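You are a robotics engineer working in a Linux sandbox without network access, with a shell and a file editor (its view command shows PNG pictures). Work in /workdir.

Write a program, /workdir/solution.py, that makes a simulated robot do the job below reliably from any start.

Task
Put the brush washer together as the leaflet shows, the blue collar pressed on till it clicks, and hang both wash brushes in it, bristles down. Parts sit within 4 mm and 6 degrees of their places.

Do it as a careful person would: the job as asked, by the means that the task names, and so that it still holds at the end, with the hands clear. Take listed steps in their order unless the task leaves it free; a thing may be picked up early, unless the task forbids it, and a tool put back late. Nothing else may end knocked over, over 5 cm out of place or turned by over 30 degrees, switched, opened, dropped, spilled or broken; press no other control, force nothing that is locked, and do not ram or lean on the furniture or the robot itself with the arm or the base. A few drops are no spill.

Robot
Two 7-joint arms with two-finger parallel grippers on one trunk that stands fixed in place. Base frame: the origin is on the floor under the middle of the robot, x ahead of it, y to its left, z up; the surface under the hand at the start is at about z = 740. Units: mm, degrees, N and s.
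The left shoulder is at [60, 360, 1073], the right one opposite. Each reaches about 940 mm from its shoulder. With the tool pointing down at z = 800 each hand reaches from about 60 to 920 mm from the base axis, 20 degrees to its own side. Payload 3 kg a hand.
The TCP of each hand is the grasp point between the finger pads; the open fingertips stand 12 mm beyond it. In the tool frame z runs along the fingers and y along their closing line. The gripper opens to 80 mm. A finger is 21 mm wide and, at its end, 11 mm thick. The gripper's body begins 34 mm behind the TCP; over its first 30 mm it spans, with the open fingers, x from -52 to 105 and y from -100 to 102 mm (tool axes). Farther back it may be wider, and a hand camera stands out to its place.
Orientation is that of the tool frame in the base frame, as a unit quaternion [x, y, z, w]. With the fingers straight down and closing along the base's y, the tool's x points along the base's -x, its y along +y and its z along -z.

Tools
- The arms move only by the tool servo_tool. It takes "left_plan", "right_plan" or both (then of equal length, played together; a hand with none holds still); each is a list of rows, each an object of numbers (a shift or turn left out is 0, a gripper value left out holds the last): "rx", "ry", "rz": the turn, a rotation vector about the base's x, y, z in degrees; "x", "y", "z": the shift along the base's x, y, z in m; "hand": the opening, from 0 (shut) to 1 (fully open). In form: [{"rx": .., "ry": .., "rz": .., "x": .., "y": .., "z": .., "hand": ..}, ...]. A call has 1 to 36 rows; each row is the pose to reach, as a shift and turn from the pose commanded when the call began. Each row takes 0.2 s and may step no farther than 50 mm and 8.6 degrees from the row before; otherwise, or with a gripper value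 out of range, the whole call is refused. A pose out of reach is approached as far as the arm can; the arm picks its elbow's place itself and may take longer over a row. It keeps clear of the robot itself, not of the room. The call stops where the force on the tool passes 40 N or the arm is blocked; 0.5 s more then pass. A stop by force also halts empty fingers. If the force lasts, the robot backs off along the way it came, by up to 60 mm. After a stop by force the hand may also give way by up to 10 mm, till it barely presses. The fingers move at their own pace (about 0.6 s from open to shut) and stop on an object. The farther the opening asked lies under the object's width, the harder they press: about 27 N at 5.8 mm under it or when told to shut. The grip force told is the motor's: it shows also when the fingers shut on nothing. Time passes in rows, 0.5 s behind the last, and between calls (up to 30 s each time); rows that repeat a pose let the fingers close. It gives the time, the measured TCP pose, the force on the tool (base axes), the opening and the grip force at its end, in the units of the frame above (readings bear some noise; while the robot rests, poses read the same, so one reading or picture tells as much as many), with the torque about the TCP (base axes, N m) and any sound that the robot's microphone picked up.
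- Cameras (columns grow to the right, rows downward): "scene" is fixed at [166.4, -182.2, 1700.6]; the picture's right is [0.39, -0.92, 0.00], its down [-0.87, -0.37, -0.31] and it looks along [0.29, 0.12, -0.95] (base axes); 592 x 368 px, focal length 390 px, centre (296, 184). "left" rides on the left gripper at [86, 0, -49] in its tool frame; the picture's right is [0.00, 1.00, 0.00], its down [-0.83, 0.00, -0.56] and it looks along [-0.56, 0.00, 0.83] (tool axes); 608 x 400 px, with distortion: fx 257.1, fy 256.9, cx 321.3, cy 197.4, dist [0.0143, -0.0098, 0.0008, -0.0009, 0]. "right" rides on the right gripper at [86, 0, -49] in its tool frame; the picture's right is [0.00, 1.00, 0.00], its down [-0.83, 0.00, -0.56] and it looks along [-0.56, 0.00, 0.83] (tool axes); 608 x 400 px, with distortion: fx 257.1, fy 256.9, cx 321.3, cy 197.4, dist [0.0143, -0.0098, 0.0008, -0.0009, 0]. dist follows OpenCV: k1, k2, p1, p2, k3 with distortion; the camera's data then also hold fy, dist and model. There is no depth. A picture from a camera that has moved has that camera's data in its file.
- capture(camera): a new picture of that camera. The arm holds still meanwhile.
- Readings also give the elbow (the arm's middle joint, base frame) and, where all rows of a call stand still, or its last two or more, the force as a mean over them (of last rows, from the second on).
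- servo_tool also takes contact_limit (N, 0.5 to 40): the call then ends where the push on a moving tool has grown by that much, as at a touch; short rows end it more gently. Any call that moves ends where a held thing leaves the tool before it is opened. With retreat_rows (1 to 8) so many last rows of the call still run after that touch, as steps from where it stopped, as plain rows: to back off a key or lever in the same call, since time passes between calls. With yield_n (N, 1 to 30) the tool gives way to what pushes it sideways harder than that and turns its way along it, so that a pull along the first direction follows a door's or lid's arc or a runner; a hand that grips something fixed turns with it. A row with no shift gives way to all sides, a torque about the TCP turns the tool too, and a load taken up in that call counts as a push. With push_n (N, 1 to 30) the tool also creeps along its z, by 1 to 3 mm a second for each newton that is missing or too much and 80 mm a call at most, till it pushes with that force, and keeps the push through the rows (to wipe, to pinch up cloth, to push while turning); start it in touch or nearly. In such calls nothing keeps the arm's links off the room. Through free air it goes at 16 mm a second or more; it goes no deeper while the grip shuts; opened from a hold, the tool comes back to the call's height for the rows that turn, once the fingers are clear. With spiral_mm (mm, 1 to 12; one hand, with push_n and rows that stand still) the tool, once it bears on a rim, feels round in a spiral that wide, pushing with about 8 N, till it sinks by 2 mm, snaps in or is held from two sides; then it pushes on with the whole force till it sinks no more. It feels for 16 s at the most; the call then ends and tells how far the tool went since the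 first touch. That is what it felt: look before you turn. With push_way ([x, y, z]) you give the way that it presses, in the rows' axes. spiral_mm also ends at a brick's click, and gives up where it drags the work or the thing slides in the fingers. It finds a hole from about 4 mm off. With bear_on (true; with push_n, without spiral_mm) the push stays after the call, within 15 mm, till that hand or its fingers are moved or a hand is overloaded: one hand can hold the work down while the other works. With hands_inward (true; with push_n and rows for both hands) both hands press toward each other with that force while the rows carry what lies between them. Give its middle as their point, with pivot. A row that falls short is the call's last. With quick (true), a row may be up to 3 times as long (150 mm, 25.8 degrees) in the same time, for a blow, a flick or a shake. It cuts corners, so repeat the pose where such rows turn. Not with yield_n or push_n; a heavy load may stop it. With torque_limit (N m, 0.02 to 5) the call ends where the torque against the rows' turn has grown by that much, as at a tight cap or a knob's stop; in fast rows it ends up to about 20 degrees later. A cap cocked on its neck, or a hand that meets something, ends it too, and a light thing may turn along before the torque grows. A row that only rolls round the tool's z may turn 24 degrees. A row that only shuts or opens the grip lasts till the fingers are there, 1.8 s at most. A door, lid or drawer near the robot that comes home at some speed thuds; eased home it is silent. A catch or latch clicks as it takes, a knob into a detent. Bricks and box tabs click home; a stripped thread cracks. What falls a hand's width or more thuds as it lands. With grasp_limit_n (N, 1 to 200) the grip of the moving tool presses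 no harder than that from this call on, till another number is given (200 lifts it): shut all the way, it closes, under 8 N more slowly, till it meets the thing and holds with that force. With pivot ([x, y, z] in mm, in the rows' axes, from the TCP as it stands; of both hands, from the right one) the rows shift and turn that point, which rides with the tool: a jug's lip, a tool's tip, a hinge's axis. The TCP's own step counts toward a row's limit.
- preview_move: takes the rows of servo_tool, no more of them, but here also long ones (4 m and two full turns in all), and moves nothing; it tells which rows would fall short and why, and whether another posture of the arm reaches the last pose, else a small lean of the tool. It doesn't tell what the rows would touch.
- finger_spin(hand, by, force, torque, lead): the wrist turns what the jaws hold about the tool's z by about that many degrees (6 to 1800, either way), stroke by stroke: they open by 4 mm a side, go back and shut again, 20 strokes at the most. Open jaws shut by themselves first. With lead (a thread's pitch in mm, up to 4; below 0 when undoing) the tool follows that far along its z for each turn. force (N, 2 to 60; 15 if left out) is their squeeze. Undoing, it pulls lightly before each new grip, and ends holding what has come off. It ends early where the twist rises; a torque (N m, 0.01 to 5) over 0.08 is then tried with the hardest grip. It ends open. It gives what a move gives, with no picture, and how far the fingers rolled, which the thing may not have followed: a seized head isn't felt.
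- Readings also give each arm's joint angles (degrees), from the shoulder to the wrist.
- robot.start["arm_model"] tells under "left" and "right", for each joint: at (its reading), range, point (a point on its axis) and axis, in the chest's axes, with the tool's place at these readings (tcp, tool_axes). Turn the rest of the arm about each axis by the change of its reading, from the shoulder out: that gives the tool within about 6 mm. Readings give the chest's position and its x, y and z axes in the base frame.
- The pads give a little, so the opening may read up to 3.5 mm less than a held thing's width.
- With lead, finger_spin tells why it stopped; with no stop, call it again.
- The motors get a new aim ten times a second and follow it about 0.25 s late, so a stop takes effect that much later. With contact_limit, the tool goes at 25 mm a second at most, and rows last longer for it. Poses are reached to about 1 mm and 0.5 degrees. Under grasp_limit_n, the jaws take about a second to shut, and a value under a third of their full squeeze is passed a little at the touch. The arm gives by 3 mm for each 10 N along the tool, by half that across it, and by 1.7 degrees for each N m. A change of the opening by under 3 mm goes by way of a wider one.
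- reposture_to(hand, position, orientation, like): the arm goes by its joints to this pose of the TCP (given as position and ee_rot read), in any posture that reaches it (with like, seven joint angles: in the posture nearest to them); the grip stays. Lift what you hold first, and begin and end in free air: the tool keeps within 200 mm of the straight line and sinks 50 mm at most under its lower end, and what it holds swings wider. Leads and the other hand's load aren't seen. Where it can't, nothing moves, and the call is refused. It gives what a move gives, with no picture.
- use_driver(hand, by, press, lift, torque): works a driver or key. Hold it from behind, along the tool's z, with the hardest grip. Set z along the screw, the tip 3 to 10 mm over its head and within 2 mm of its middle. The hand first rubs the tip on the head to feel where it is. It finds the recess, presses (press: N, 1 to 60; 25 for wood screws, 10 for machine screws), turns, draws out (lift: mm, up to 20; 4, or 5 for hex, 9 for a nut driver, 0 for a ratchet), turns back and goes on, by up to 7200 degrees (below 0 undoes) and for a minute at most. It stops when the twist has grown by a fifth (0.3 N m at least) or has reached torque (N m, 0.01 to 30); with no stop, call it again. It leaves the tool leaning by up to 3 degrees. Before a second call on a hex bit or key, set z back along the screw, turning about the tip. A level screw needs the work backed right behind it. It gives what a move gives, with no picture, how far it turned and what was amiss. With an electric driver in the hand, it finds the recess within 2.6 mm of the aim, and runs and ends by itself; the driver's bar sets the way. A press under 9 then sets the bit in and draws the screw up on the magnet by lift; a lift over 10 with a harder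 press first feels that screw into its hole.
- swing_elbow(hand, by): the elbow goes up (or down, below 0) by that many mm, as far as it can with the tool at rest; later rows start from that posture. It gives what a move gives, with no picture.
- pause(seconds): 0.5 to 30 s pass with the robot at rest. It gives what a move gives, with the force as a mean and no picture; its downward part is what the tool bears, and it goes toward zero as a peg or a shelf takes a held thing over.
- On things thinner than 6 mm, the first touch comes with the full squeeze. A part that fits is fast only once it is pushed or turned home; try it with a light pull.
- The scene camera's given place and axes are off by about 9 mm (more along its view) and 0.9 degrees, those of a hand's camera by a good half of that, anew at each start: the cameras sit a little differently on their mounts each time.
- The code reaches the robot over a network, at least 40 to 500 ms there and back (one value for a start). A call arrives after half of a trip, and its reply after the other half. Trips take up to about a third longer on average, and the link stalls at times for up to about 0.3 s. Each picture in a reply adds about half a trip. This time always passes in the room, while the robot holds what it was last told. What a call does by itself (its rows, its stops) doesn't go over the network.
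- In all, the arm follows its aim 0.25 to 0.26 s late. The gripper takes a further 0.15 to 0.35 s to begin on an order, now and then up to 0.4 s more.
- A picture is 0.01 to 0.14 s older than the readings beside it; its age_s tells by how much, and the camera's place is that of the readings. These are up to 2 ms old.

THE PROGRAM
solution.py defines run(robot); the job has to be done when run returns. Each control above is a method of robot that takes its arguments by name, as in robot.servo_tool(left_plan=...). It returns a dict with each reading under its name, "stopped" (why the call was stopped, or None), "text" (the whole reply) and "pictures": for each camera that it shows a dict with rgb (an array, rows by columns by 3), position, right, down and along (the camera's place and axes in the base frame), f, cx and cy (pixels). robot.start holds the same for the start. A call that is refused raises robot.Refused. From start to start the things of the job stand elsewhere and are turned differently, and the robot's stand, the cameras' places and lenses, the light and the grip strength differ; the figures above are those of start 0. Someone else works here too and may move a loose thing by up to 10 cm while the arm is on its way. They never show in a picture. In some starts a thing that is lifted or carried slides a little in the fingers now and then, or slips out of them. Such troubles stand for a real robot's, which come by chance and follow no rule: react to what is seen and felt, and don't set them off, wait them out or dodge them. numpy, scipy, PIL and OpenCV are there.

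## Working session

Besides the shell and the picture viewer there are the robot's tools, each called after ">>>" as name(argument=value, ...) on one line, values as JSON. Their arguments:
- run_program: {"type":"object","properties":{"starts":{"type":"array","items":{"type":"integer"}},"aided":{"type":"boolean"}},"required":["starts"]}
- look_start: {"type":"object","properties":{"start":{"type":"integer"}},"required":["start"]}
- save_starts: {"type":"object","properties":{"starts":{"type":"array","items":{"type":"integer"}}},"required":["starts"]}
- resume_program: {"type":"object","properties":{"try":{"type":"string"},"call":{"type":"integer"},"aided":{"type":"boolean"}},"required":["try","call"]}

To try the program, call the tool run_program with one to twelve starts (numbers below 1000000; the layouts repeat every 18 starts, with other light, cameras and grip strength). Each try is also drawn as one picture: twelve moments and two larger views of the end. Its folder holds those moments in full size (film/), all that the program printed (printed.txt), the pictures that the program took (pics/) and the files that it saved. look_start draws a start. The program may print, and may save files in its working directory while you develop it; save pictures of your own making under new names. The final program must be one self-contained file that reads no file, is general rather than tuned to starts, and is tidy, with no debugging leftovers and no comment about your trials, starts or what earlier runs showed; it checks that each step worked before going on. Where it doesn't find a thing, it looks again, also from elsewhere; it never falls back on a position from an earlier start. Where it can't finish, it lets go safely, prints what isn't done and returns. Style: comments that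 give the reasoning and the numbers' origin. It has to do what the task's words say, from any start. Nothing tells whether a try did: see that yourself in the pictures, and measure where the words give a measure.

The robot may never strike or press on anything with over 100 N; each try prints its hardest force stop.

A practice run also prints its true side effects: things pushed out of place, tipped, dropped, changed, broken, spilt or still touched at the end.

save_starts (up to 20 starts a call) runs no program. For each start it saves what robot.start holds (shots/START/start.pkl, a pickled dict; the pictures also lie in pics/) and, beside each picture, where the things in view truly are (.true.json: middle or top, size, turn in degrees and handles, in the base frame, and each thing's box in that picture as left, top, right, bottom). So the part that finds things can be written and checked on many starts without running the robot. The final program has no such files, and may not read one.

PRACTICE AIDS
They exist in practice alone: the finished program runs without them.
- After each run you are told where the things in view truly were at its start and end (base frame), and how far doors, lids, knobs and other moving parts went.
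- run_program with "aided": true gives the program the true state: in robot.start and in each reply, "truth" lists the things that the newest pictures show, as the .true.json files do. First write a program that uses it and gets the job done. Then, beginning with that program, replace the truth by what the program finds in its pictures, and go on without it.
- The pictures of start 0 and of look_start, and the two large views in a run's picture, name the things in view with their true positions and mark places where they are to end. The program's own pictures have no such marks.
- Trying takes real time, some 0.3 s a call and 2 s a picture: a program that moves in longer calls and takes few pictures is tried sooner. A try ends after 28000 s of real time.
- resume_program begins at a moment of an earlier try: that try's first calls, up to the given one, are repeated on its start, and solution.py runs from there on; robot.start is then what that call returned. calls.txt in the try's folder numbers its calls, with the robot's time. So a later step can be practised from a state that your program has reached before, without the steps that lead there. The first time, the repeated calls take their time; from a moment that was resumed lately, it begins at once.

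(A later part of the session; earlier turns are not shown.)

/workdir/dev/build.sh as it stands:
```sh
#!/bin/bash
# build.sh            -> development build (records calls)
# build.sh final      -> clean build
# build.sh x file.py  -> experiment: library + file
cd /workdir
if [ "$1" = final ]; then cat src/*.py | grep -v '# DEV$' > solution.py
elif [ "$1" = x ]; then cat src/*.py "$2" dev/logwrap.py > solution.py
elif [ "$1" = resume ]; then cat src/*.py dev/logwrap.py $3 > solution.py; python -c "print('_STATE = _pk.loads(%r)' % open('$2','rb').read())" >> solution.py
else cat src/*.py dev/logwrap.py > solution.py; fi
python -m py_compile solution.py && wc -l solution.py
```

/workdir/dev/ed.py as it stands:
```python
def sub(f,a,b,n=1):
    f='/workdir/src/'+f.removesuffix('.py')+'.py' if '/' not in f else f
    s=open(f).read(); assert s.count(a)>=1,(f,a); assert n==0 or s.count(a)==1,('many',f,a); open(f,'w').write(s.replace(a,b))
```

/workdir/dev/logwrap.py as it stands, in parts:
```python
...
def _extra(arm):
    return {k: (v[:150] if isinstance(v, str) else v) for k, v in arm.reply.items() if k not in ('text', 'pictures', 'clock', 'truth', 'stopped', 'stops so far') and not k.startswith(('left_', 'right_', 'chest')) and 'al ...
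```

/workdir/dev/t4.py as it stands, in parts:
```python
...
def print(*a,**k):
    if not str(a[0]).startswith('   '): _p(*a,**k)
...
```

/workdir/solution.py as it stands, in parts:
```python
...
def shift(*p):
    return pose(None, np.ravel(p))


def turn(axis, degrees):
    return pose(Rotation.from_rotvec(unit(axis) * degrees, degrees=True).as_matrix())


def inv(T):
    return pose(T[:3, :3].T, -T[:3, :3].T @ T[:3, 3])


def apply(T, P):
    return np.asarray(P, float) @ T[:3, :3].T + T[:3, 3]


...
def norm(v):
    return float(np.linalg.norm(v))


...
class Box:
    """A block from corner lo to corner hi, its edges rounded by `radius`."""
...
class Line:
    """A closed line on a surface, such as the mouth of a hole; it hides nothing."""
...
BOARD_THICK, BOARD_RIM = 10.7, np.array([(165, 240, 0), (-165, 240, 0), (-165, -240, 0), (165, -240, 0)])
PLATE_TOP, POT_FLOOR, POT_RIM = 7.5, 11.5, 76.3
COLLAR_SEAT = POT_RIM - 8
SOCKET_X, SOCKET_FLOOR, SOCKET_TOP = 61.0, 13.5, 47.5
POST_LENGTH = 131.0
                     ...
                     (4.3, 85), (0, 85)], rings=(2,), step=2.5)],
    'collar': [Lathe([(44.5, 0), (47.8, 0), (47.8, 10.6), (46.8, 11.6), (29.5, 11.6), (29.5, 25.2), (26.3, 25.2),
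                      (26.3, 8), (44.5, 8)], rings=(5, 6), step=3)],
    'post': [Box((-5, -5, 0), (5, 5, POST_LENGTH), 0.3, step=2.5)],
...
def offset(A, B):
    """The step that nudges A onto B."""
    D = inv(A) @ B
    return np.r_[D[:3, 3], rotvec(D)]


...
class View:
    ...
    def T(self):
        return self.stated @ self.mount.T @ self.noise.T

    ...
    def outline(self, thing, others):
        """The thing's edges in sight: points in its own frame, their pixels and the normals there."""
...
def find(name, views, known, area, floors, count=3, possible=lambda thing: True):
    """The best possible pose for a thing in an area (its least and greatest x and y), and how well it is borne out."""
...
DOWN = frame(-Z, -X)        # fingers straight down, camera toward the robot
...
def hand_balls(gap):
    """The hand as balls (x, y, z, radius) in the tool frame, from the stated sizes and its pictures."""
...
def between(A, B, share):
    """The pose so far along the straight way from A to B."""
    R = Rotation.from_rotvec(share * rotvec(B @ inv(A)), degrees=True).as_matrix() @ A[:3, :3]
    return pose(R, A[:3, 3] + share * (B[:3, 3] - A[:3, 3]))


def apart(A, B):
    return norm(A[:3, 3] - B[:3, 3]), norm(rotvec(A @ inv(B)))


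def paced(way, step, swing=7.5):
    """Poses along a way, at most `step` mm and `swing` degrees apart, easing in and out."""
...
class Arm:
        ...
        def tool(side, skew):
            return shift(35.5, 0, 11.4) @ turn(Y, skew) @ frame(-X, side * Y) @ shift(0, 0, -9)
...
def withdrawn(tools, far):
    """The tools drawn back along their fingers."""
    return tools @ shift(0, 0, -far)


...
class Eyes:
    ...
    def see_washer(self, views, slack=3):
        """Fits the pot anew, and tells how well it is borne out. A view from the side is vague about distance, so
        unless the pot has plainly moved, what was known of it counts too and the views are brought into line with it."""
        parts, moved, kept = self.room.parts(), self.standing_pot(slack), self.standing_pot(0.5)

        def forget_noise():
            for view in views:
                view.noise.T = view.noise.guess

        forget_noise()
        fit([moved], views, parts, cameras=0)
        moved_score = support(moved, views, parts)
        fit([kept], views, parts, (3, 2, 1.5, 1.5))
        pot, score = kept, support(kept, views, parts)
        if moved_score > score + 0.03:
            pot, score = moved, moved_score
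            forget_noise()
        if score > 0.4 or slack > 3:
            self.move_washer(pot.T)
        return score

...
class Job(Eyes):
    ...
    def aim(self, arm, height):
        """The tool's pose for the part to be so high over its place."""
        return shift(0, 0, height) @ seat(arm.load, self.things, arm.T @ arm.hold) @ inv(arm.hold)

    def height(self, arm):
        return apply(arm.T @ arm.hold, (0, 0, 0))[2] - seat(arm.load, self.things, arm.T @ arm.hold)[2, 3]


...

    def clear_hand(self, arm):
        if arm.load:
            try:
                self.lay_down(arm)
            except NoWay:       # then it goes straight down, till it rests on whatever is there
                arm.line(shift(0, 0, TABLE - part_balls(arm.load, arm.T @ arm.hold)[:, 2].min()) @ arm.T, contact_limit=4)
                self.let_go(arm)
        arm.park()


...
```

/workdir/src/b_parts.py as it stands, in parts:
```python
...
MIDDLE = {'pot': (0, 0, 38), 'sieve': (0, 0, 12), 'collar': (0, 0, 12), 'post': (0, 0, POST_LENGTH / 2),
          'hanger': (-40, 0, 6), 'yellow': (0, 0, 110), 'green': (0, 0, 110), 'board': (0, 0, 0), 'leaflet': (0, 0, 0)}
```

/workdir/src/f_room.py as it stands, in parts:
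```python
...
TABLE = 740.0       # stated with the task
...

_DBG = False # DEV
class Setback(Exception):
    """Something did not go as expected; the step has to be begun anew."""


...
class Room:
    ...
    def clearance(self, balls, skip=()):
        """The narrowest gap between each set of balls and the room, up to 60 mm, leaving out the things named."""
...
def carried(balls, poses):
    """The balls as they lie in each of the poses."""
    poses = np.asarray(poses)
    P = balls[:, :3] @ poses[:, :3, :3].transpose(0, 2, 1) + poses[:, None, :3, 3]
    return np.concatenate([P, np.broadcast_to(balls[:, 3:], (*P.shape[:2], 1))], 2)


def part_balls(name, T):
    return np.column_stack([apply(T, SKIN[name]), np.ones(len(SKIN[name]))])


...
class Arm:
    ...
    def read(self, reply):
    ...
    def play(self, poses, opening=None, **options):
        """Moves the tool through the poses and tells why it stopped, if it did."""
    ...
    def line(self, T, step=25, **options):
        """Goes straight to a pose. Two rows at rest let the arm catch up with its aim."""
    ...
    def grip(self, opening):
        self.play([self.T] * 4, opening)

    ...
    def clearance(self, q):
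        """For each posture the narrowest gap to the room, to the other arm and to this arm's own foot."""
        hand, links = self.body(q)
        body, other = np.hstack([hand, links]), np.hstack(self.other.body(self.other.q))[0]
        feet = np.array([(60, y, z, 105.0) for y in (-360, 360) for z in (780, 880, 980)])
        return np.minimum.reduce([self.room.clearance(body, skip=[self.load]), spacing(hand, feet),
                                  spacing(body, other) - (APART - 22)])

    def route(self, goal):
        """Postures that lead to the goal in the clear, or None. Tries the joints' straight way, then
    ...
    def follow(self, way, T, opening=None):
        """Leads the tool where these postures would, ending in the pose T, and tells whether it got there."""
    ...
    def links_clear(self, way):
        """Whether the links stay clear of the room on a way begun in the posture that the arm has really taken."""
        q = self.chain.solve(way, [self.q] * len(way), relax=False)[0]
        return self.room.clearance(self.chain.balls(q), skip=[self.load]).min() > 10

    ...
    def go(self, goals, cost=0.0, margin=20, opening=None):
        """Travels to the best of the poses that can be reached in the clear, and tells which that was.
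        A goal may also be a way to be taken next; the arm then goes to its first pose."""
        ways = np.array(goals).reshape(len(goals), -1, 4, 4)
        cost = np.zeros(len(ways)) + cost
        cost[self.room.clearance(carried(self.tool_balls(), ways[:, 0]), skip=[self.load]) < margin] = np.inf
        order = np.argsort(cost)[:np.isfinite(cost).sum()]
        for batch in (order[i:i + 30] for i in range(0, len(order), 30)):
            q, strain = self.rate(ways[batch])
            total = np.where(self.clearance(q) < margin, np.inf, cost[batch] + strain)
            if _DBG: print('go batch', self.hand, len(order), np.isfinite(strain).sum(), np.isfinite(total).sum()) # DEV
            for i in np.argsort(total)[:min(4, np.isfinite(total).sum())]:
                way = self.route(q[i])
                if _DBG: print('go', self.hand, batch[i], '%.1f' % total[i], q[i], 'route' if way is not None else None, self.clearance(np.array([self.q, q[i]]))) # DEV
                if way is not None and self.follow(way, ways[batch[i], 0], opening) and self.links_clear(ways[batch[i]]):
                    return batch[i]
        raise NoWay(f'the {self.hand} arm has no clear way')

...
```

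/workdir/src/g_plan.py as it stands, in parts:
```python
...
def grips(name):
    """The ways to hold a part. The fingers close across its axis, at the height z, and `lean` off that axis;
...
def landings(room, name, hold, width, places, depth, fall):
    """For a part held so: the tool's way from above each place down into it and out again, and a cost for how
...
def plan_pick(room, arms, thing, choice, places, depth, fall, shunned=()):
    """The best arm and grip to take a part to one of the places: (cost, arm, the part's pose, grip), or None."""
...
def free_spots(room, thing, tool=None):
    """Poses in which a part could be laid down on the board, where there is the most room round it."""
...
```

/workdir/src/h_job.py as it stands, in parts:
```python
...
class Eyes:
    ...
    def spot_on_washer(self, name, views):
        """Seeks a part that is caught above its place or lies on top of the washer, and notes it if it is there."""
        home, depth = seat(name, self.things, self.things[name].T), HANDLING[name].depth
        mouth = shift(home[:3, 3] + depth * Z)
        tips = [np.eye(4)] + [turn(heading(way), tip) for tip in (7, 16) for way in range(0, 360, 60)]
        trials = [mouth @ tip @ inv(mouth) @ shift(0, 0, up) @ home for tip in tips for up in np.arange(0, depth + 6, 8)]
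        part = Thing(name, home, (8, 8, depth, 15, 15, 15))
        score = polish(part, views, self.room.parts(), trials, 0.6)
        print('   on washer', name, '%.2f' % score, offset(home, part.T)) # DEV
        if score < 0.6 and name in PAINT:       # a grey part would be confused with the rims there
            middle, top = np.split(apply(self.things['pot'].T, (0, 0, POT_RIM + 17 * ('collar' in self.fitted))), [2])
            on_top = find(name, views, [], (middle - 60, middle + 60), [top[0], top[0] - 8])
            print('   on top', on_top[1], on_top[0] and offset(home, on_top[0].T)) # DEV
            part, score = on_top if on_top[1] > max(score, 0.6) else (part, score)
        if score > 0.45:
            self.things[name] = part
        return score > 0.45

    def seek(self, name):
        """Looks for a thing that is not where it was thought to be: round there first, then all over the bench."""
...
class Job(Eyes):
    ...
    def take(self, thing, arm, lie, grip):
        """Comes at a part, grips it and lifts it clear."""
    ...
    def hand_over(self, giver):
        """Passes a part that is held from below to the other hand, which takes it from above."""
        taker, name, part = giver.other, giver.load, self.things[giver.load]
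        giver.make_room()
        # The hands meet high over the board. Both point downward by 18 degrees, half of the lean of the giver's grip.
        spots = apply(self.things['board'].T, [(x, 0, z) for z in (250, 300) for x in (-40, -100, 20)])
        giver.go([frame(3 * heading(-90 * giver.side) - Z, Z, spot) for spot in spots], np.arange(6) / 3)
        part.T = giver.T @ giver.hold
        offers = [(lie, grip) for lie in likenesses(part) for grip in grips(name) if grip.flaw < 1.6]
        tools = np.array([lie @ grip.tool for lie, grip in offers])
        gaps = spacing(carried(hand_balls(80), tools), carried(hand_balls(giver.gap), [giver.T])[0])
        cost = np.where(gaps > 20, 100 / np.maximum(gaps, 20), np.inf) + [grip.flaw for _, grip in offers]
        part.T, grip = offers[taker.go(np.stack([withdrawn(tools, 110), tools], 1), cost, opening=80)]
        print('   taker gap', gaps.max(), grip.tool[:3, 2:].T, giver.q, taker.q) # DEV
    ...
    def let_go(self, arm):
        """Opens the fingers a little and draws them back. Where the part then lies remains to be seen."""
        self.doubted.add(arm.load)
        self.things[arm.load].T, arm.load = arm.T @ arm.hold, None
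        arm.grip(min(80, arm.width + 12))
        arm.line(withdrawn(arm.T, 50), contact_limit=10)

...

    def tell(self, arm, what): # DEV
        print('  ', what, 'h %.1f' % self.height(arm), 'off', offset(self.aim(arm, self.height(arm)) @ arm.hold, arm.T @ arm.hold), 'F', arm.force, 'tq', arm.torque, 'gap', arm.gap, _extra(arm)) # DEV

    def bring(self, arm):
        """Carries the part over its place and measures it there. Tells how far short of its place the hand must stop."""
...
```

View /workdir/dev/v.png

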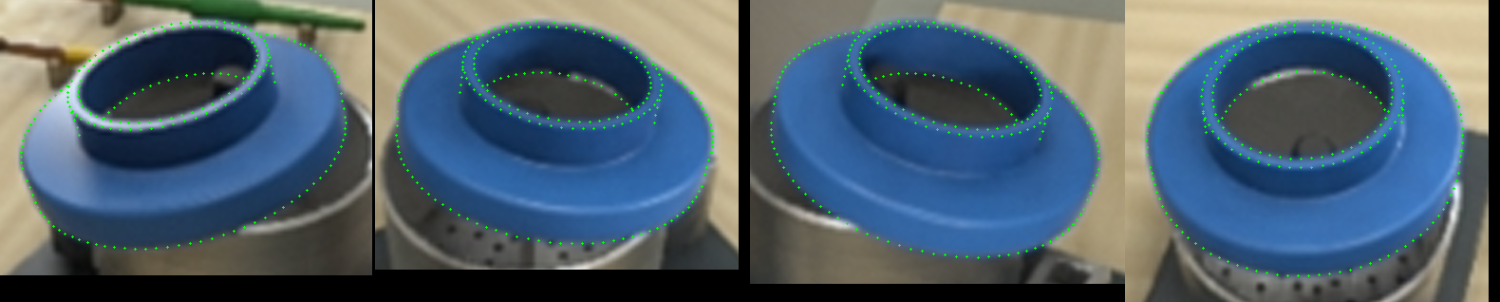

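```bash
cd /workdir && cat src/a_geom.py src/e_chain.py
```

```text
import functools
import itertools
import math
import re
from collections import Counter, namedtuple

import cv2
import numpy as np
from scipy.linalg import block_diag
from scipy.spatial.distance import cdist
from scipy.spatial.transform import Rotation

# ------------------------------------------------------------------ geometry
# Lengths are in mm, angles in degrees. A pose is a 4 x 4 matrix.

X, Y, Z = np.eye(3)


def unit(v):
    v = np.asarray(v, float)
    return v / (np.linalg.norm(v, axis=-1, keepdims=True) + 1e-12)


def pose(R=None, p=(0, 0, 0)):
    T = np.eye(4)
    T[:3, :3] = np.eye(3) if R is None else R
    T[:3, 3] = p
    return T


def shift(*p):
    return pose(None, np.ravel(p))


def turn(axis, degrees):
    return pose(Rotation.from_rotvec(unit(axis) * degrees, degrees=True).as_matrix())


def inv(T):
    return pose(T[:3, :3].T, -T[:3, :3].T @ T[:3, 3])


def apply(T, P):
    return np.asarray(P, float) @ T[:3, :3].T + T[:3, 3]


def frame(z, x, p=(0, 0, 0)):
    """The pose with this z axis and its x axis as near to x as can be."""
    z = unit(z)
    y = unit(np.cross(z, x))
    return pose(np.column_stack([np.cross(y, z), y, z]), p)


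def rotvec(R):
    return Rotation.from_matrix(R[:3, :3]).as_rotvec(degrees=True)


def angle(a, b):
    return float(np.degrees(np.arccos(np.clip(unit(a) @ unit(b), -1, 1))))


def heading(degrees):
    return np.array([np.cos(np.radians(degrees)), np.sin(np.radians(degrees)), 0])


def bearing(v):
    return float(np.degrees(np.arctan2(v[1], v[0])))


def norm(v):
    return float(np.linalg.norm(v))


# ---------------------------------------------------------------- the solids
# A solid tells where a camera should see its edges (points, tangents and which
# of them face the eye) and where rays first meet it.

class Box:
    """A block from corner lo to corner hi, its edges rounded by `radius`."""

    def __init__(self, lo, hi, radius=0.0, step=4.0, creases=True, foot=True):
        self.lo, self.hi = np.array(lo, float), np.array(hi, float)
        self.radius, self.creases = radius, creases
        mid, half = (self.lo + self.hi) / 2, (self.hi - self.lo) / 2
        rows = []
        for a in range(3):
            t, b, c = np.eye(3)[[a, (a + 1) % 3, (a + 2) % 3]]
            for s in spaced(2 * half[a], step):
                for n1 in (b, -b):
                    for n2 in (c, -c):
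                        if foot or (n1 + n2)[2] >= 0:
                            rows.append([mid + t * half * (2 * s - 1) + (n1 + n2) * (half - radius), t, n1, n2])
        self.core, self.tangent, self.n1, self.n2 = np.array(rows).transpose(1, 0, 2)

    def edges(self, eye):
        sight = eye - self.core
        a, b = (sight * self.n1).sum(1), (sight * self.n2).sum(1)
        outline = (a > 0) != (b > 0)
        # On a rounded edge the outline lies where the surface is square to the sight line.
        out = np.where(outline[:, None], np.abs(b)[:, None] * self.n1 + np.abs(a)[:, None] * self.n2,
                       self.n1 + self.n2)
        return self.core + self.radius * unit(out), self.tangent, outline | (self.creases & (a > 0))

    def first_hit(self, eye, rays):
        with np.errstate(divide='ignore', invalid='ignore'):
            a, b = (self.lo + 0.6 * self.radius - eye) / rays, (self.hi - 0.6 * self.radius - eye) / rays
        near, far = np.minimum(a, b).max(1), np.maximum(a, b).min(1)
        return np.where((near < far) & (near > 0), near, np.inf)

    def distance(self, P):
        d = np.maximum(self.lo - P, P - self.hi)
        return np.linalg.norm(np.maximum(d, 0), axis=1) + np.minimum(d.max(1), 0)


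class Lathe:
    """A turned body round the z axis through `at`. The profile's (r, z) corners run
    counter-clockwise; those listed in `rings` show as lines even inside the outline."""

    def __init__(self, profile, rings=(), at=(0, 0, 0), step=4.0):
        self.profile, self.at = np.array(profile, float), np.array(at, float)
        d = np.roll(self.profile, -1, 0) - self.profile
        normal = unit(np.column_stack([d[:, 1], -d[:, 0]]))
        sides, circles = [], []
        for i, (r, z) in enumerate(self.profile):
            if normal[i, 0] > 1e-6:
                sides += [[r + s * d[i, 0], z + s * d[i, 1], *normal[i], sign]
                          for s in spaced(norm(d[i]), step) for sign in (1, -1)]
            if r > 0:
                circles += [[r, z, *normal[i - 1], *normal[i], 2 * np.pi * s, i in rings]
                            for s in spaced(2 * np.pi * r, min(step, r / 3))]
        self.sides, self.circles = np.reshape(sides, (-1, 5)).T, np.array(circles, float).T

    def edges(self, eye):
        eye = eye - self.at
        far, toward = np.hypot(eye[0], eye[1]) + 1e-9, np.arctan2(eye[1], eye[0])
        r, z, nr, nz, sign = self.sides
        cosine = (r - nz * (eye[2] - z) / nr) / far
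        a = toward + sign * np.arccos(np.clip(cosine, -1, 1))
        P = np.column_stack([r * np.cos(a), r * np.sin(a), z])
        T = np.column_stack([-nz * np.cos(a), -nz * np.sin(a), nr])
        r, z, nr1, nz1, nr2, nz2, a, ring = self.circles
        radial, up = far * np.cos(a - toward) - r, eye[2] - z
        front1, front2 = nr1 * radial + nz1 * up > 0, nr2 * radial + nz2 * up > 0
        return (np.vstack([P, np.column_stack([r * np.cos(a), r * np.sin(a), z])]) + self.at,
                np.vstack([T, np.column_stack([-np.sin(a), np.cos(a), 0 * a])]),
                np.r_[np.abs(cosine) < 0.97, (front1 != front2) | (front1 & (ring > 0))])

    def first_hit(self, eye, rays):
        eye = eye - self.at
        best = np.full(len(rays), np.inf)
        flat2, mixed, eye2 = (rays[:, :2] ** 2).sum(1), rays[:, :2] @ eye[:2], eye[:2] @ eye[:2]
        with np.errstate(divide='ignore', invalid='ignore'):
            for (r0, z0), (r1, z1) in zip(self.profile, np.roll(self.profile, -1, 0)):
                if abs(z1 - z0) < 1e-6:
                    t = (z0 - eye[2]) / rays[:, 2]
                    r2 = flat2 * t * t + 2 * mixed * t + eye2
                    best = np.where((t > 0) & (t < best) & ((r2 - r0 * r0) * (r2 - r1 * r1) < 0), t, best)
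                elif r0 + r1 > 0:
                    slope = (r1 - r0) / (z1 - z0)
                    k0, k1 = r0 + slope * (eye[2] - z0), slope * rays[:, 2]
                    a, b, c = flat2 - k1 * k1, mixed - k0 * k1, eye2 - k0 * k0
                    root = np.sqrt(b * b - a * c)
                    for t in ((-b - root) / a, (-b + root) / a):
                        z = eye[2] + t * rays[:, 2]
                        best = np.where((t > 0) & (t < best) & ((z - z0) * (z - z1) < 0), t, best)
        return best

    def distance(self, P):
        P = P - self.at
        Q = np.column_stack([np.hypot(P[:, 0], P[:, 1]), P[:, 2]])[:, None] - self.profile
        d = np.roll(self.profile, -1, 0) - self.profile
        along = np.clip((Q * d).sum(2) / (d * d).sum(1), 0, 1)
        gap = np.linalg.norm(Q - along[..., None] * d, axis=2).min(1)
        share = Q[..., 1] / (d[:, 1] + 1e-12)
        inside = ((share >= 0) & (share < 1) & (share * d[:, 0] > Q[..., 0])).sum(1) % 2
        return np.where(inside, -gap, gap)


class Line:
    """A closed line on a surface, such as the mouth of a hole; it hides nothing."""

    def __init__(self, corners, normal=Z, step=4.0):
        corners = np.array(corners, float)
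        rows = [[a + s * (b - a), unit(b - a)] for a, b in zip(corners, np.roll(corners, -1, 0))
                for s in spaced(norm(b - a), step)]
        (self.points, self.tangent), self.normal = np.array(rows).transpose(1, 0, 2), normal

    def edges(self, eye):
        return self.points, self.tangent, unit(eye - self.points) @ self.normal > 0.2

    def first_hit(self, eye, rays):
        return np.full(len(rays), np.inf)

    def distance(self, P):
        return np.full(len(P), np.inf)


def spaced(length, step):
    """Where to sample an edge, as fractions of it; corners are left out as they blur."""
    count = max(1, int(length / step))
    return (np.arange(count) + 1) / (count + 1)


def circle(x, y, z, r, count=20):
    r = r / np.cos(np.pi / count)       # the sides' middles then lie on the circle
    return [np.array([x, y, z]) + r * heading(a) for a in np.arange(count) * 360 / count]


def square(x, y, z, side):
    return [(x + a * side / 2, y + b * side / 2, z) for a, b in ((1, 1), (-1, 1), (-1, -1), (1, -1))]


# ------------------------------------------------------------------ the arms

DOWN = frame(-Z, -X)        # fingers straight down, camera toward the robot
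MOUNT = frame((-0.5623, 0, 0.8269), Y, (86, 0, -48.7))      # the hand camera in the tool frame, as stated


def hand_balls(gap):
    """The hand as balls (x, y, z, radius) in the tool frame, from the stated sizes and its pictures."""
    balls = []
    for side in (1, -1):
        # A finger's pad, its inner side and its back, which slopes outward by about 30 degrees.
        for z, out, radius in ((9, 3, 3), (3, 3, 3), (-4, 3, 3), (-11, 10, 4), (-19, 15, 5), (-28, 20, 6),
                               (9, 9.5, 3), (3, 13, 3), (-4, 17, 3), (-11, 20, 4), (-19, 23, 5), (-28, 27, 6)):
            balls += [(x * (10.5 - radius), side * (gap / 2 + out), z, radius) for x in (-1, 0, 1)]
        balls += [(x, side * (gap / 2 + out), 11, 1) for x in (-9.5, 9.5) for out in (1, 10)]      # the tip's corners
    # Its body is a block 64 wide and 204 long that begins 34 behind the TCP; small balls fill out its edges.
    # It is taken 3 to 6 mm larger, as a slight turn of the hand moves its ends a good deal.
    balls += [(0, y, z, 35) for y in np.linspace(-72, 72, 7) for z in (-65, -97)]
    balls += [(x, y, -42, 13) for x in (-24, 24) for y in np.linspace(-95, 95, 15)]
    balls += [(x, y, z, 14) for y in (-95, 95) for x, z in [(-8, -42), (8, -42)] + list(
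        itertools.product((-24, 24), (-42, -56, -70, -86, -102, -118)))]
    balls += [(x, y, z, 5) for x in (-47, -36) for y in (-11, 0, 11) for z in (-41, -55, -68)]     # the box at its back
    balls += [(abs(y) / 5 - 44, y, z, 11) for y in (-78, -56, -34, 34, 56, 78) for z in (-45, -64)]     # and its flanks
    balls += [(89, y, -53, 17) for y in (-4, 4)] + [(x, 0, -52 - 0.47 * (95 - x), 8) for x in (35, 50, 65)]  # the camera
    balls += [(0, 0, -135, 48), (45, -45, -132, 28), (45, 45, -132, 28), (0, 0, -195, 55), (0, 0, -250, 55)]
    return np.array(balls, float)


class Chain:
    """One arm's joints, from robot.start['arm_model']."""

    EASY = np.array([5, -10, 0, 130, 0, 60, -45.0])         # a posture with the elbow up, as the arms start
    SPAN = np.array([70, 90, 45, 90, 130, 130, 350.0])      # how readily each joint may leave it

    def __init__(self, model, chest, side):
        self.side = side        # 1 for the left arm, -1 for its mirror image on the right
        self.zero = np.array(model['at'], float)
        self.low, self.high = np.array(model['range'], float).T
        self.points = apply(chest, model['point'])
        self.axes = unit(np.array(model['axis']) @ chest[:3, :3].T)
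        x, _, z = np.array(model['tool_axes'], float)
        self.tool = chest @ frame(z, x, model['tcp'])

    def forward(self, q):
        """For rows of joint angles: the tool's poses, and the joints' places and axes."""
        q = np.radians(np.atleast_2d(q) - self.zero)
        T, places, axes = np.tile(np.eye(4), (len(q), 1, 1)), [], []
        for i in range(7):
            places.append(T[:, :3, :3] @ self.points[i] + T[:, :3, 3])
            axes.append(T[:, :3, :3] @ self.axes[i])
            K = np.cross(np.eye(3), self.axes[i])
            R = np.eye(3) + np.sin(q[:, i, None, None]) * K + (1 - np.cos(q[:, i, None, None])) * (K @ K)
            joint = np.tile(np.eye(4), (len(q), 1, 1))
            joint[:, :3, :3], joint[:, :3, 3] = R, self.points[i] - R @ self.points[i]
            T = T @ joint
        return T @ self.tool, np.stack(places, 1), np.stack(axes, 1)

    def balls(self, q):
        """The arm's links between shoulder and wrist as balls, for each row of joint angles."""
        tools, at, axes = self.forward(q)
        bend = at[:, 3] + 82 * unit(np.cross(axes[:, 3], axes[:, 4])) * np.sign(
            ((at[:, 4] - at[:, 3]) * np.cross(axes[:, 3], axes[:, 4])).sum(1, keepdims=True))
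        balls = [(at[:, 1] + s * (at[:, 2] - at[:, 1]), r) for s, r in ((0, 100), (0.35, 80), (0.7, 80))] + [(at[:, 3], 100)]
        balls += [(bend + s * (at[:, 4] - bend), 72) for s in (0.25, 0.45, 0.65, 0.85, 1)]
        # The forearm passes beside the wrist, and reaches 135 mm out along its cross axis.
        forearm, aside = unit(bend - at[:, 5]), self.side * unit(np.cross(tools[:, :3, 2], at[:, 6] - at[:, 5]))
        balls += [(at[:, 5] + back * forearm + out * aside, r) for back, out, r in (
            (0, 82, 74), (60, 85, 58), (120, 72, 52), (180, 45, 58))]
        return np.stack([np.column_stack([centre, np.full(len(at), r)]) for centre, r in balls], 1)

    def strain(self, q):
        """How awkward postures are, and its slope: far from the easy one, or near a joint's end."""
        under, over = np.maximum(self.low + 30 - q, 0) / 18, np.maximum(q - self.high + 30, 0) / 18
        away = (q - self.EASY) / self.SPAN
        return (away ** 2 + under ** 2 + over ** 2).sum(-1), 2 * away / self.SPAN + (over - under) / 9

    def solve(self, goals, seeds, relax=True):
        """Joint angles for each goal pose, starting from its seed, and their cost (inf if out of reach)."""
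        goals, q = np.asarray(goals), np.array(seeds, float)
        for step in range(60 if relax else 12):
            T, at, axes = self.forward(q)
            # Turns are weighed by a lever of 300 mm so that they compare with shifts.
            J = np.concatenate([np.cross(axes, T[:, None, :3, 3] - at) / 300, axes], 2).transpose(0, 2, 1)
            miss = np.hstack([(goals[:, :3, 3] - T[:, :3, 3]) / 300, Rotation.from_matrix(
                goals[:, :3, :3] @ T[:, :3, :3].transpose(0, 2, 1)).as_rotvec()])
            JJ = J @ J.transpose(0, 2, 1)
            back = J.transpose(0, 2, 1) @ np.linalg.inv(JJ + 1e-3 * np.eye(6))
            dq = np.degrees(back @ miss[..., None])[..., 0]
            if relax and step < 52:
                dq -= 150 * ((np.eye(7) - back @ J) @ self.strain(q)[1][..., None])[..., 0]
            dq /= np.maximum(1, np.abs(dq).max(1, keepdims=True) / 20)
            q = np.clip(q + dq, self.low + 6, self.high - 6)
        # Near a singular posture small corrections of the tool would take large joint moves.
        cost = self.strain(q)[0] + (0.15 / np.sqrt(np.linalg.eigvalsh(JJ)[:, 0] + 1e-9)) ** 2
        return q, np.where(np.linalg.norm(miss, axis=1) < 0.004, cost, np.inf)

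    def postures(self, goals, near=None):
        """The best posture for each goal and its cost; one far from `near` costs a little more."""
        seeds = [self.EASY + (0, 0, 0, 0, a, 0, b) for a in (-50, 50) for b in (-110, 0, 110)]
        seeds += [] if near is None else [near]
        q, cost = self.solve(np.repeat(goals, len(seeds), 0), np.tile(seeds, (len(goals), 1)))
        if near is not None:
            cost += np.linalg.norm(q - near, axis=1) / 400
        q, cost = q.reshape(len(goals), -1, 7), cost.reshape(len(goals), -1)
        return q[np.arange(len(goals)), cost.argmin(1)], cost.min(1)


def between(A, B, share):
    """The pose so far along the straight way from A to B."""
    R = Rotation.from_rotvec(share * rotvec(B @ inv(A)), degrees=True).as_matrix() @ A[:3, :3]
    return pose(R, A[:3, 3] + share * (B[:3, 3] - A[:3, 3]))


def apart(A, B):
    return norm(A[:3, 3] - B[:3, 3]), norm(rotvec(A @ inv(B)))


def paced(way, step, swing=7.5):
    """Poses along a way, at most `step` mm and `swing` degrees apart, easing in and out."""
    lengths = [max(d / step, a / swing, 1e-6) for d, a in (apart(A, B) for A, B in zip(way, way[1:]))]
    marks = np.r_[0, np.cumsum(lengths)]
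    count = int(np.ceil(marks[-1])) + (2 if marks[-1] > 0.3 else 0)
    speed = np.minimum(1, np.minimum(np.arange(count) + 1, count - np.arange(count)) / 3 + 0.17)
    index = np.interp(np.cumsum(speed) / speed.sum() * marks[-1], marks, np.arange(len(way)))
    return [between(way[min(int(i), len(way) - 2)], way[min(int(i), len(way) - 2) + 1], i - min(int(i), len(way) - 2))
            for i in index]
```

```bash
cd /workdir && awk 'length > 120 && $0 !~ /# DEV$/ {print FILENAME":"FNR": "$0}' src/*.py; python -m pyflakes --version 2>&1 | head -1; python -m pycodestyle --version 2>&1 | head -1
```

```text
src/b_parts.py:49:     'board': [Line(BOARD_RIM, step=10), Box((-165, -240, -BOARD_THICK), (165, 240, -2), step=1000, creases=False, foot=False)],
src/d_find.py:38:         return np.array([(x, y, 6) for x in (-85, -64, -58, -30, -20, -10, 0) for y in (-5, 5)] + [(0, 0, 19)] * 2, float)
src/d_find.py:105:                 sharp = view.f[0] * abs(view.T[2, 3] - z) / (C * C).sum(1) * (C[:, 2] > 0.55 * np.linalg.norm(C, axis=1))
src/e_chain.py:26:     balls += [(89, y, -53, 17) for y in (-4, 4)] + [(x, 0, -52 - 0.47 * (95 - x), 8) for x in (35, 50, 65)]  # the camera
src/e_chain.py:65:         balls = [(at[:, 1] + s * (at[:, 2] - at[:, 1]), r) for s, r in ((0, 100), (0.35, 80), (0.7, 80))] + [(at[:, 3], 100)]
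src/f_room.py:169:         self.play([shift(0, 0, -far) @ self.T for far in range(1, round(travel + 0.3 * force) + 4)], contact_limit=force)
src/f_room.py:201:         lifts = [(0, 0, 50), (0, 0, 120), (0, 120 * self.side, 100), (0, 0, 220), (-90, 0, 60), (-90, 0, 170), (70, 0, 150),
src/f_room.py:280:                 if way is not None and self.follow(way, ways[batch[i], 0], opening) and self.links_clear(ways[batch[i]]):
src/g_plan.py:28:         holds = [(lean, 77, 12.6) for lean in (0, 20, 45, 60)] + [(lean, z, 5) for lean in (66, 75, 83) for z in (45, 53)]
src/g_plan.py:29:         rows = [(spin, side * lean, z, 0, width, lean / 20) for spin, side in ((0, 1), (180, -1)) for lean, z, width in holds]
src/g_plan.py:45:     tools = [turn(Z, spin) @ shift(np.sign(lean) * back, 0, z) @ turn(Y, lean) @ DOWN for spin, lean, z, back, *_ in rows]
src/h_job.py:113:         unless the pot has plainly moved, what was known of it counts too and the views are brought into line with it."""
src/h_job.py:166:         trials = [mouth @ tip @ inv(mouth) @ shift(0, 0, up) @ home for tip in tips for up in np.arange(0, depth + 6, 8)]
src/h_job.py:405:         swept = carried(hand_balls(80), [arm.T, between(arm.T, seated, 0.5), seated, withdrawn(seated, 55)]).reshape(-1, 4)
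src/h_job.py:427:         """Carries the part over its place and measures it there. Tells how far short of its place the hand must stop."""
src/h_job.py:478:             if norm((self.aim(arm, 0) @ arm.hold - arm.T @ arm.hold)[:2, 3]) < 4:       # else it went down beside the hole
src/h_job.py:528:         free = self.room.clearance(carried(hand_balls(0), ways.reshape(-1, 4, 4)), skip=['collar']).reshape(-1, 3).min(1)
src/h_job.py:609:                 arm.line(shift(0, 0, TABLE - part_balls(arm.load, arm.T @ arm.hold)[:, 2].min()) @ arm.T, contact_limit=4)
python3.13: No module named pyflakes
python3.13: No module named pycodestyle
```

```bash
cd /workdir/dev && grep -n "at=\|swing" ../src/*.py | cut -c1-140; python - <<'E'
from ed import sub
a='a_geom'
sub(a,"import functools\n",'''"""Puts the brush washer together as its leaflet shows: sieve, collar, post, hanger, and then the two brushes.

Every part is known as a simple shape, whose pose is found by fitting its edges to the hand cameras' pictures.
The cameras are calibrated on the pot first, since their stated places are less exact than the joints need.
A part is gripped so that the hand also fits at its place. There the other hand's camera watches from the side
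while the part is measured in the fingers, lined up and lowered by touch. Each step is checked by sight, by the
fingers' gap or by the collar's click; after a setback the part is sought anew and the step is taken again.
"""

import functools
''')
sub(a,'''"""A turned body round the z axis through `at`. The profile's (r, z) corners run
    counter-clockwise; those listed in `rings` show as lines even inside the outline."""

    def __init__(self, profile, rings=(), at=(0, 0, 0), step=4.0):
        self.profile, self.at = np.array(profile, float), np.array(at, float)
''','''"""A turned body round the z axis. The profile's (r, z) corners run counter-clockwise;
    those listed in `rings` show as lines even inside the outline."""

    def __init__(self, profile, rings=(), step=4.0):
        self.profile = np.array(profile, float)
''')
sub(a,"        eye = eye - self.at\n","",0)
sub(a,"r * np.sin(a), z])]) + self.at,","r * np.sin(a), z])]),")
sub(a,"        P = P - self.at\n","")
sub('b_parts',"""    'board': [Line(BOARD_RIM, step=10), Box(""","""    'board': [Line(BOARD_RIM, step=10),
              Box(""")
sub('d_find',"""        return np.array([(x, y, 6) for x in (-85, -64, -58, -30, -20, -10, 0) for y in (-5, 5)] + [(0, 0, 19)] * 2, float)
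""","""        bar = [(x, y, 6) for x in (-85, -64, -58, -30, -20, -10, 0) for y in (-5, 5)]
        return np.array(bar + [(0, 0, 19)] * 2, float)
""")
sub('d_find',"""                sharp = view.f[0] * abs(view.T[2, 3] - z) / (C * C).sum(1) * (C[:, 2] > 0.55 * np.linalg.norm(C, axis=1))
""","""                far = np.linalg.norm(C, axis=1)
                sharp = view.f[0] * abs(view.T[2, 3] - z) / far ** 2 * (C[:, 2] > 0.55 * far)
""")
e='e_chain'
sub(e,"""    balls += [(89, y, -53, 17) for y in (-4, 4)] + [(x, 0, -52 - 0.47 * (95 - x), 8) for x in (35, 50, 65)]  # the camera
    balls += [(0, 0, -135, 48), (45, -45, -132, 28), (45, 45, -132, 28), (0, 0, -195, 55), (0, 0, -250, 55)]
""","""    # The camera on its bracket, and the wrist.
    balls += [(89, y, -53, 17) for y in (-4, 4)] + [(x, 0, -52 - 0.47 * (95 - x), 8) for x in (35, 50, 65)]
    balls += [(0, 0, -135, 48), (45, -45, -132, 28), (45, 45, -132, 28), (0, 0, -195, 55), (0, 0, -250, 55)]
""")
sub(e,"""(0.7, 80))] + [(at[:, 3], 100)]
        balls += [(bend""","""(0.7, 80))]
        balls += [(at[:, 3], 100)] + [(bend""")
sub(e,'''def paced(way, step, swing=7.5):
    """Poses along a way, at most `step` mm and `swing` degrees apart, easing in and out."""
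    lengths = [max(d / step, a / swing, 1e-6) for d, a in (apart(A, B) for A, B in zip(way, way[1:]))]
    marks = np.r_[0, np.cumsum(lengths)]
    count = int(np.ceil(marks[-1])) + (2 if marks[-1] > 0.3 else 0)
    speed = np.minimum(1, np.minimum(np.arange(count) + 1, count - np.arange(count)) / 3 + 0.17)
    index = np.interp(np.cumsum(speed) / speed.sum() * marks[-1], marks, np.arange(len(way)))
    return [between(way[min(int(i), len(way) - 2)], way[min(int(i), len(way) - 2) + 1], i - min(int(i), len(way) - 2))
            for i in index]
''','''def paced(way, step):
    """Poses along a way, easing in and out, at most `step` mm and 7.5 degrees apart (a row may turn by 8.6)."""
    lengths = [max(d / step, a / 7.5, 1e-6) for d, a in (apart(A, B) for A, B in zip(way, way[1:]))]
    ends = np.r_[0, np.cumsum(lengths)]
    count = int(np.ceil(ends[-1])) + (2 if ends[-1] > 0.3 else 0)
    speed = np.minimum(1, np.minimum(np.arange(count) + 1, count - np.arange(count)) / 3 + 0.17)
    index = np.interp(np.cumsum(speed) / speed.sum() * ends[-1], ends, np.arange(len(way)))
    legs = np.minimum(index.astype(int), len(way) - 2)
    return [between(way[leg], way[leg + 1], i - leg) for i, leg in zip(index, legs)]
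''')
f='f_room'
sub(f,"""        self.play([shift(0, 0, -far) @ self.T for far in range(1, round(travel + 0.3 * force) + 4)], contact_limit=force)
""","""        depths = range(1, round(travel + 0.3 * force) + 4)
        self.play([shift(0, 0, -depth) @ self.T for depth in depths], contact_limit=force)
""")
sub(f,"""(-90, 0, 170), (70, 0, 150),
                 (0, 250""","""(-90, 0, 170),
                 (70, 0, 150), (0, 250""")
sub(f,"""                way = self.route(q[i])
""","""                way, onward = self.route(q[i]), ways[batch[i]]
""")
sub(f,"self.follow(way, ways[batch[i], 0], opening) and self.links_clear(ways[batch[i]]):","self.follow(way, onward[0], opening) and self.links_clear(onward):")
sub(f,"\n_DBG = False # DEV\nclass Setback","\nclass Setback")
s=open('/workdir/src/f_room.py').read(); open('/workdir/src/f_room.py','w').write(''.join(l for l in s.splitlines(True) if '_DBG' not in l))
g='g_plan'
sub(g,"""        holds = [(lean, 77, 12.6) for lean in (0, 20, 45, 60)] + [(lean, z, 5) for lean in (66, 75, 83) for z in (45, 53)]
        rows = [(spin, side * lean, z, 0, width, lean / 20) for spin, side in ((0, 1), (180, -1)) for lean, z, width in holds]
""","""        holds = [(lean, 77, 12.6) for lean in (0, 20, 45, 60)]
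        holds += [(lean, z, 5) for lean in (66, 75, 83) for z in (45, 53)]
        rows = [(spin, side * lean, z, 0, width, lean / 20)
                for spin, side in ((0, 1), (180, -1)) for lean, z, width in holds]
""")
sub(g,"@ turn(Y, lean) @ DOWN for spin, lean, z, back, *_ in rows]","@ turn(Y, lean) @ DOWN\n             for spin, lean, z, back, *_ in rows]")
h='h_job'
sub(h,'''        """Fits the pot anew, and tells how well it is borne out. A view from the side is vague about distance, so
        unless the pot has plainly moved, what was known of it counts too and the views are brought into line with it."""''',
'''        """Fits the pot anew, and tells how well it is borne out. A view from the side is vague about distance,
        so unless the pot has plainly moved, what was known of it counts too and the views are adjusted to it."""''')
sub(h,"""        trials = [mouth @ tip @ inv(mouth) @ shift(0, 0, up) @ home for tip in tips for up in np.arange(0, depth + 6, 8)]
""","""        trials = [mouth @ tip @ inv(mouth) @ shift(0, 0, up) @ home
                  for tip in tips for up in np.arange(0, depth + 6, 8)]
""")
sub(h,"""            middle, top = np.split(apply(self.things['pot'].T, (0, 0, POT_RIM + 17 * ('collar' in self.fitted))), [2])
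            on_top = find(name, views, [], (middle - 60, middle + 60), [top[0], top[0] - 8])
""","""            top = apply(self.things['pot'].T, (0, 0, COLLAR_SEAT + COLLAR_TOP if 'collar' in self.fitted else POT_RIM))
            on_top = find(name, views, [], (top[:2] - 60, top[:2] + 60), [top[2], top[2] - 8])
""")
sub('b_parts',"COLLAR_SEAT = POT_RIM - 8\n","COLLAR_SEAT, COLLAR_TOP = POT_RIM - 8, 25.2\n")
sub('b_parts',"""(29.5, 11.6), (29.5, 25.2), (26.3, 25.2),
                      (26.3, 8), (44.5, 8)]""","""(29.5, 11.6), (29.5, COLLAR_TOP),
                      (26.3, COLLAR_TOP), (26.3, 8), (44.5, 8)]""")
sub(h,"""        swept = carried(hand_balls(80), [arm.T, between(arm.T, seated, 0.5), seated, withdrawn(seated, 55)]).reshape(-1, 4)
        swept = np.vstack([swept[::2], links])
""","""        swept = carried(hand_balls(80), [arm.T, between(arm.T, seated, 0.5), seated, withdrawn(seated, 55)])
        swept = np.vstack([swept.reshape(-1, 4)[::2], links])
""")
sub(h,'''"""Carries the part over its place and measures it there. Tells how far short of its place the hand must stop."""''','''"""Carries the part over its place and measures it there. Tells how far short of it the hand must stop."""''')
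sub(h,"""            if norm((self.aim(arm, 0) @ arm.hold - arm.T @ arm.hold)[:2, 3]) < 4:       # else it went down beside the hole
""","""            if norm((self.aim(arm, 0) @ arm.hold - arm.T @ arm.hold)[:2, 3]) < 4:   # else it went down beside the hole
""")
sub(h,"""        free = self.room.clearance(carried(hand_balls(0), ways.reshape(-1, 4, 4)), skip=['collar']).reshape(-1, 3).min(1)
        cost = np.where(free > 4, spots""","""        gaps = self.room.clearance(carried(hand_balls(0), ways.reshape(-1, 4, 4)), skip=['collar'])
        cost = np.where(gaps.reshape(-1, 3).min(1) > 4, spots""")
sub(h,"""                arm.line(shift(0, 0, TABLE - part_balls(arm.load, arm.T @ arm.hold)[:, 2].min()) @ arm.T, contact_limit=4)
""","""                lowest = part_balls(arm.load, arm.T @ arm.hold)[:, 2].min()
                arm.line(shift(0, 0, TABLE - lowest) @ arm.T, contact_limit=4)
""")
sub(h,"        # The hands meet high over the board. Both point downward by 18 degrees, half of the lean of the giver's grip.\n","        # The hands meet high over the board. The giver points 18 degrees downward, so that the taker can do so too.\n")
sub(h,"""    def tell(self, arm, what): # DEV
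        print('  ', what, 'h %.1f' % self.height(arm), 'off', offset(self.aim(arm, self.height(arm)) @ arm.hold, arm.T @ arm.hold), 'F', arm.force, 'tq', arm.torque, 'gap', arm.gap, _extra(arm)) # DEV

""","""    def tell(self, arm, what): # DEV
        print('  ', what, 'h %.1f' % self.height(arm), 'off', offset(self.aim(arm, self.height(arm)) @ arm.hold, arm.T @ arm.hold), 'F', arm.force, 'tq', arm.torque, 'gap', arm.gap, _extra(arm)) # DEV
 # DEV
""")
sub(h,"""    def height(self, arm):
""","""    def height(self, arm):
        \"\"\"How high the held part is over its place.\"\"\"
""")
sub(h,"""    def clear_hand(self, arm):
""","""    def clear_hand(self, arm):
        \"\"\"Empties a hand and takes it to its rest.\"\"\"
""")
E
cd /workdir; dev/build.sh final; awk 'length > 120 {print FNR": "$0}' solution.py; python - <<'E'
import ast,re,collections
s=open('/workdir/solution.py').read(); t=ast.parse(s)
names=[n.name for n in ast.walk(t) if isinstance(n,(ast.FunctionDef,ast.ClassDef))]+[x.id for n in t.body if isinstance(n,ast.Assign) for tt in n.targets for x in ast.walk(tt) if isinstance(x,ast.Name)]
names+=[n.attr for n in ast.walk(t) if isinstance(n,ast.Attribute) and isinstance(n.ctx,ast.Store)]
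used=collections.Counter([n.id for n in ast.walk(t) if isinstance(n,ast.Name) and isinstance(n.ctx,ast.Load)]+[n.attr for n in ast.walk(t) if isinstance(n,ast.Attribute) and isinstance(n.ctx,ast.Load)])
print('unused',[n for n in set(names) if not used[n]])
for f in ast.walk(t):
    if isinstance(f,ast.FunctionDef):
        st={n.id for n in ast.walk(f) if isinstance(n,ast.Name) and isinstance(n.ctx,ast.Store)}|{a.arg for a in f.args.args}; ld={n.id for n in ast.walk(f) if isinstance(n,ast.Name) and isinstance(n.ctx,ast.Load)}
        if st-ld-{'_','self'}: print(f.name,st-ld-{'_','self'})
print([m.start() for m in re.finditer(r'\n\n\n    |\n\n\n\n| \n',s)], re.findall(r'\b_[a-zA-Z]\w*',s))
E
```

```text
../src/a_geom.py:119:    def __init__(self, profile, rings=(), at=(0, 0, 0), step=4.0):
../src/e_chain.py:120:def paced(way, step, swing=7.5):
../src/e_chain.py:121:    """Poses along a way, at most `step` mm and `swing` degrees apart, easing in and out."""
../src/e_chain.py:122:    lengths = [max(d / step, a / swing, 1e-6) for d, a in (apart(A, B) for A, B in zip(way, way[1:]))]
2002 solution.py
unused ['run']
first_hit {'eye'}
[] ['_plan']
```

```bash
cd /workdir && cat dev/x_wedge.py && cat > dev/x_over.py <<'E'


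# ---- development only: tip the hanger onto its back first, to rehearse the hand-over
_rng = np.random.default_rng()
_survey = Job.survey
def _overturn(self):
    _survey(self)
    thing = self.things['hanger']
    choice = [g for g in grips('hanger') if abs(g.tool[0, 2]) < 0.1 and 0.3 < -g.tool[2, 2] < 0.6]
    spots = {tuple(apply(T, MIDDLE['hanger'])[:2].round()) for T in free_spots(self.room, thing)}
    places = np.array([shift(*s, 815) @ turn(Z, yaw) @ turn(X, roll) @ shift(40, 0, -6) for s in list(spots)[:2]
                       for yaw in np.arange(0, 360, 30) + _rng.uniform(0, 30) for roll in (145, -145)])
    plan = plan_pick(self.room, self.arms, thing, choice, places, 0, 0)
    if not plan: print('no way to overturn'); return
    arm = self.take(thing, *plan[1:])
    ways, tight = landings(self.room, 'hanger', arm.hold, arm.width, places, 0, 0)
    i = arm.go(ways, tight); arm.line(ways[i, 1], contact_limit=5)
    self.let_go(arm)
    self.seek('hanger'); print('hanger now', self.things['hanger'].T[:3, 2])
Job.survey = _overturn
E
dev/build.sh x dev/x_over.py
```

```text
# ---- development only: lay parts close along an edge first, to rehearse getting them out
_rng = np.random.default_rng()
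_TODO = {'post', 'hanger', 'yellow', 'green'}
_install = Job.install
def _wedging(self, name):
    globals()['_MAXN'] = 16
    if name in _TODO and name not in self.doubted and not any(a.load for a in self.arms):
        _TODO.discard(name)
        thing, board = self.things[name], self.things['board'].T
        gap = _rng.uniform(2, 8)
        if name == 'hanger': atts = [turn(X, roll) for roll in (0, 90, -90)][_rng.integers(3):][:1]
        else:
            up = Z @ thing.T[:3, :3]
            atts = [turn(Y, -90) @ turn(Z, -90 * round(bearing(up) / 90) if name == 'post' else -bearing(up))]
        places = []
        for edge in _rng.permutation(3):
            for att in atts:
                for flip in (0, 180):
                    A = turn(Z, flip) @ att; P = apply(A, SKIN[name]); A = shift(-P[:, 0].mean(), gap - P[:, 1].min(), -BOARD_THICK - P[:, 2].min() + 3) @ A
                    for s in (-70, 0, 70):
                        E = [shift(s, 240, 0), shift(s, -240, 0) @ turn(Z, 180), shift(165, 2 * s, 0) @ turn(Z, -90)][edge]
                        T = board @ E @ A
                        if min(part_clearance(part_balls(name, T), o) for o in self.room.parts([name])) > 8: places.append(T)
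            plan = places and plan_pick(self.room, self.arms, thing, grips(thing.name), np.array(places), 10, 24)
            if plan: break
        if plan:
            arm = self.take(thing, *plan[1:])
            ways, tight = landings(self.room, name, arm.hold, arm.width, np.array(places), 10, 24)
            arm.make_room(); low = ways[arm.go(ways, tight, margin=8), 1]; arm.line(low, contact_limit=4)
            print('      wedging', name, 'gap %.1f' % gap, apply(inv(board) @ arm.T @ arm.hold, MIDDLE[name]))
            self.let_go(arm)
            raise Setback('wedged on purpose')
    _install(self, name)
Job.install = _wedging
2105 solution.py
```

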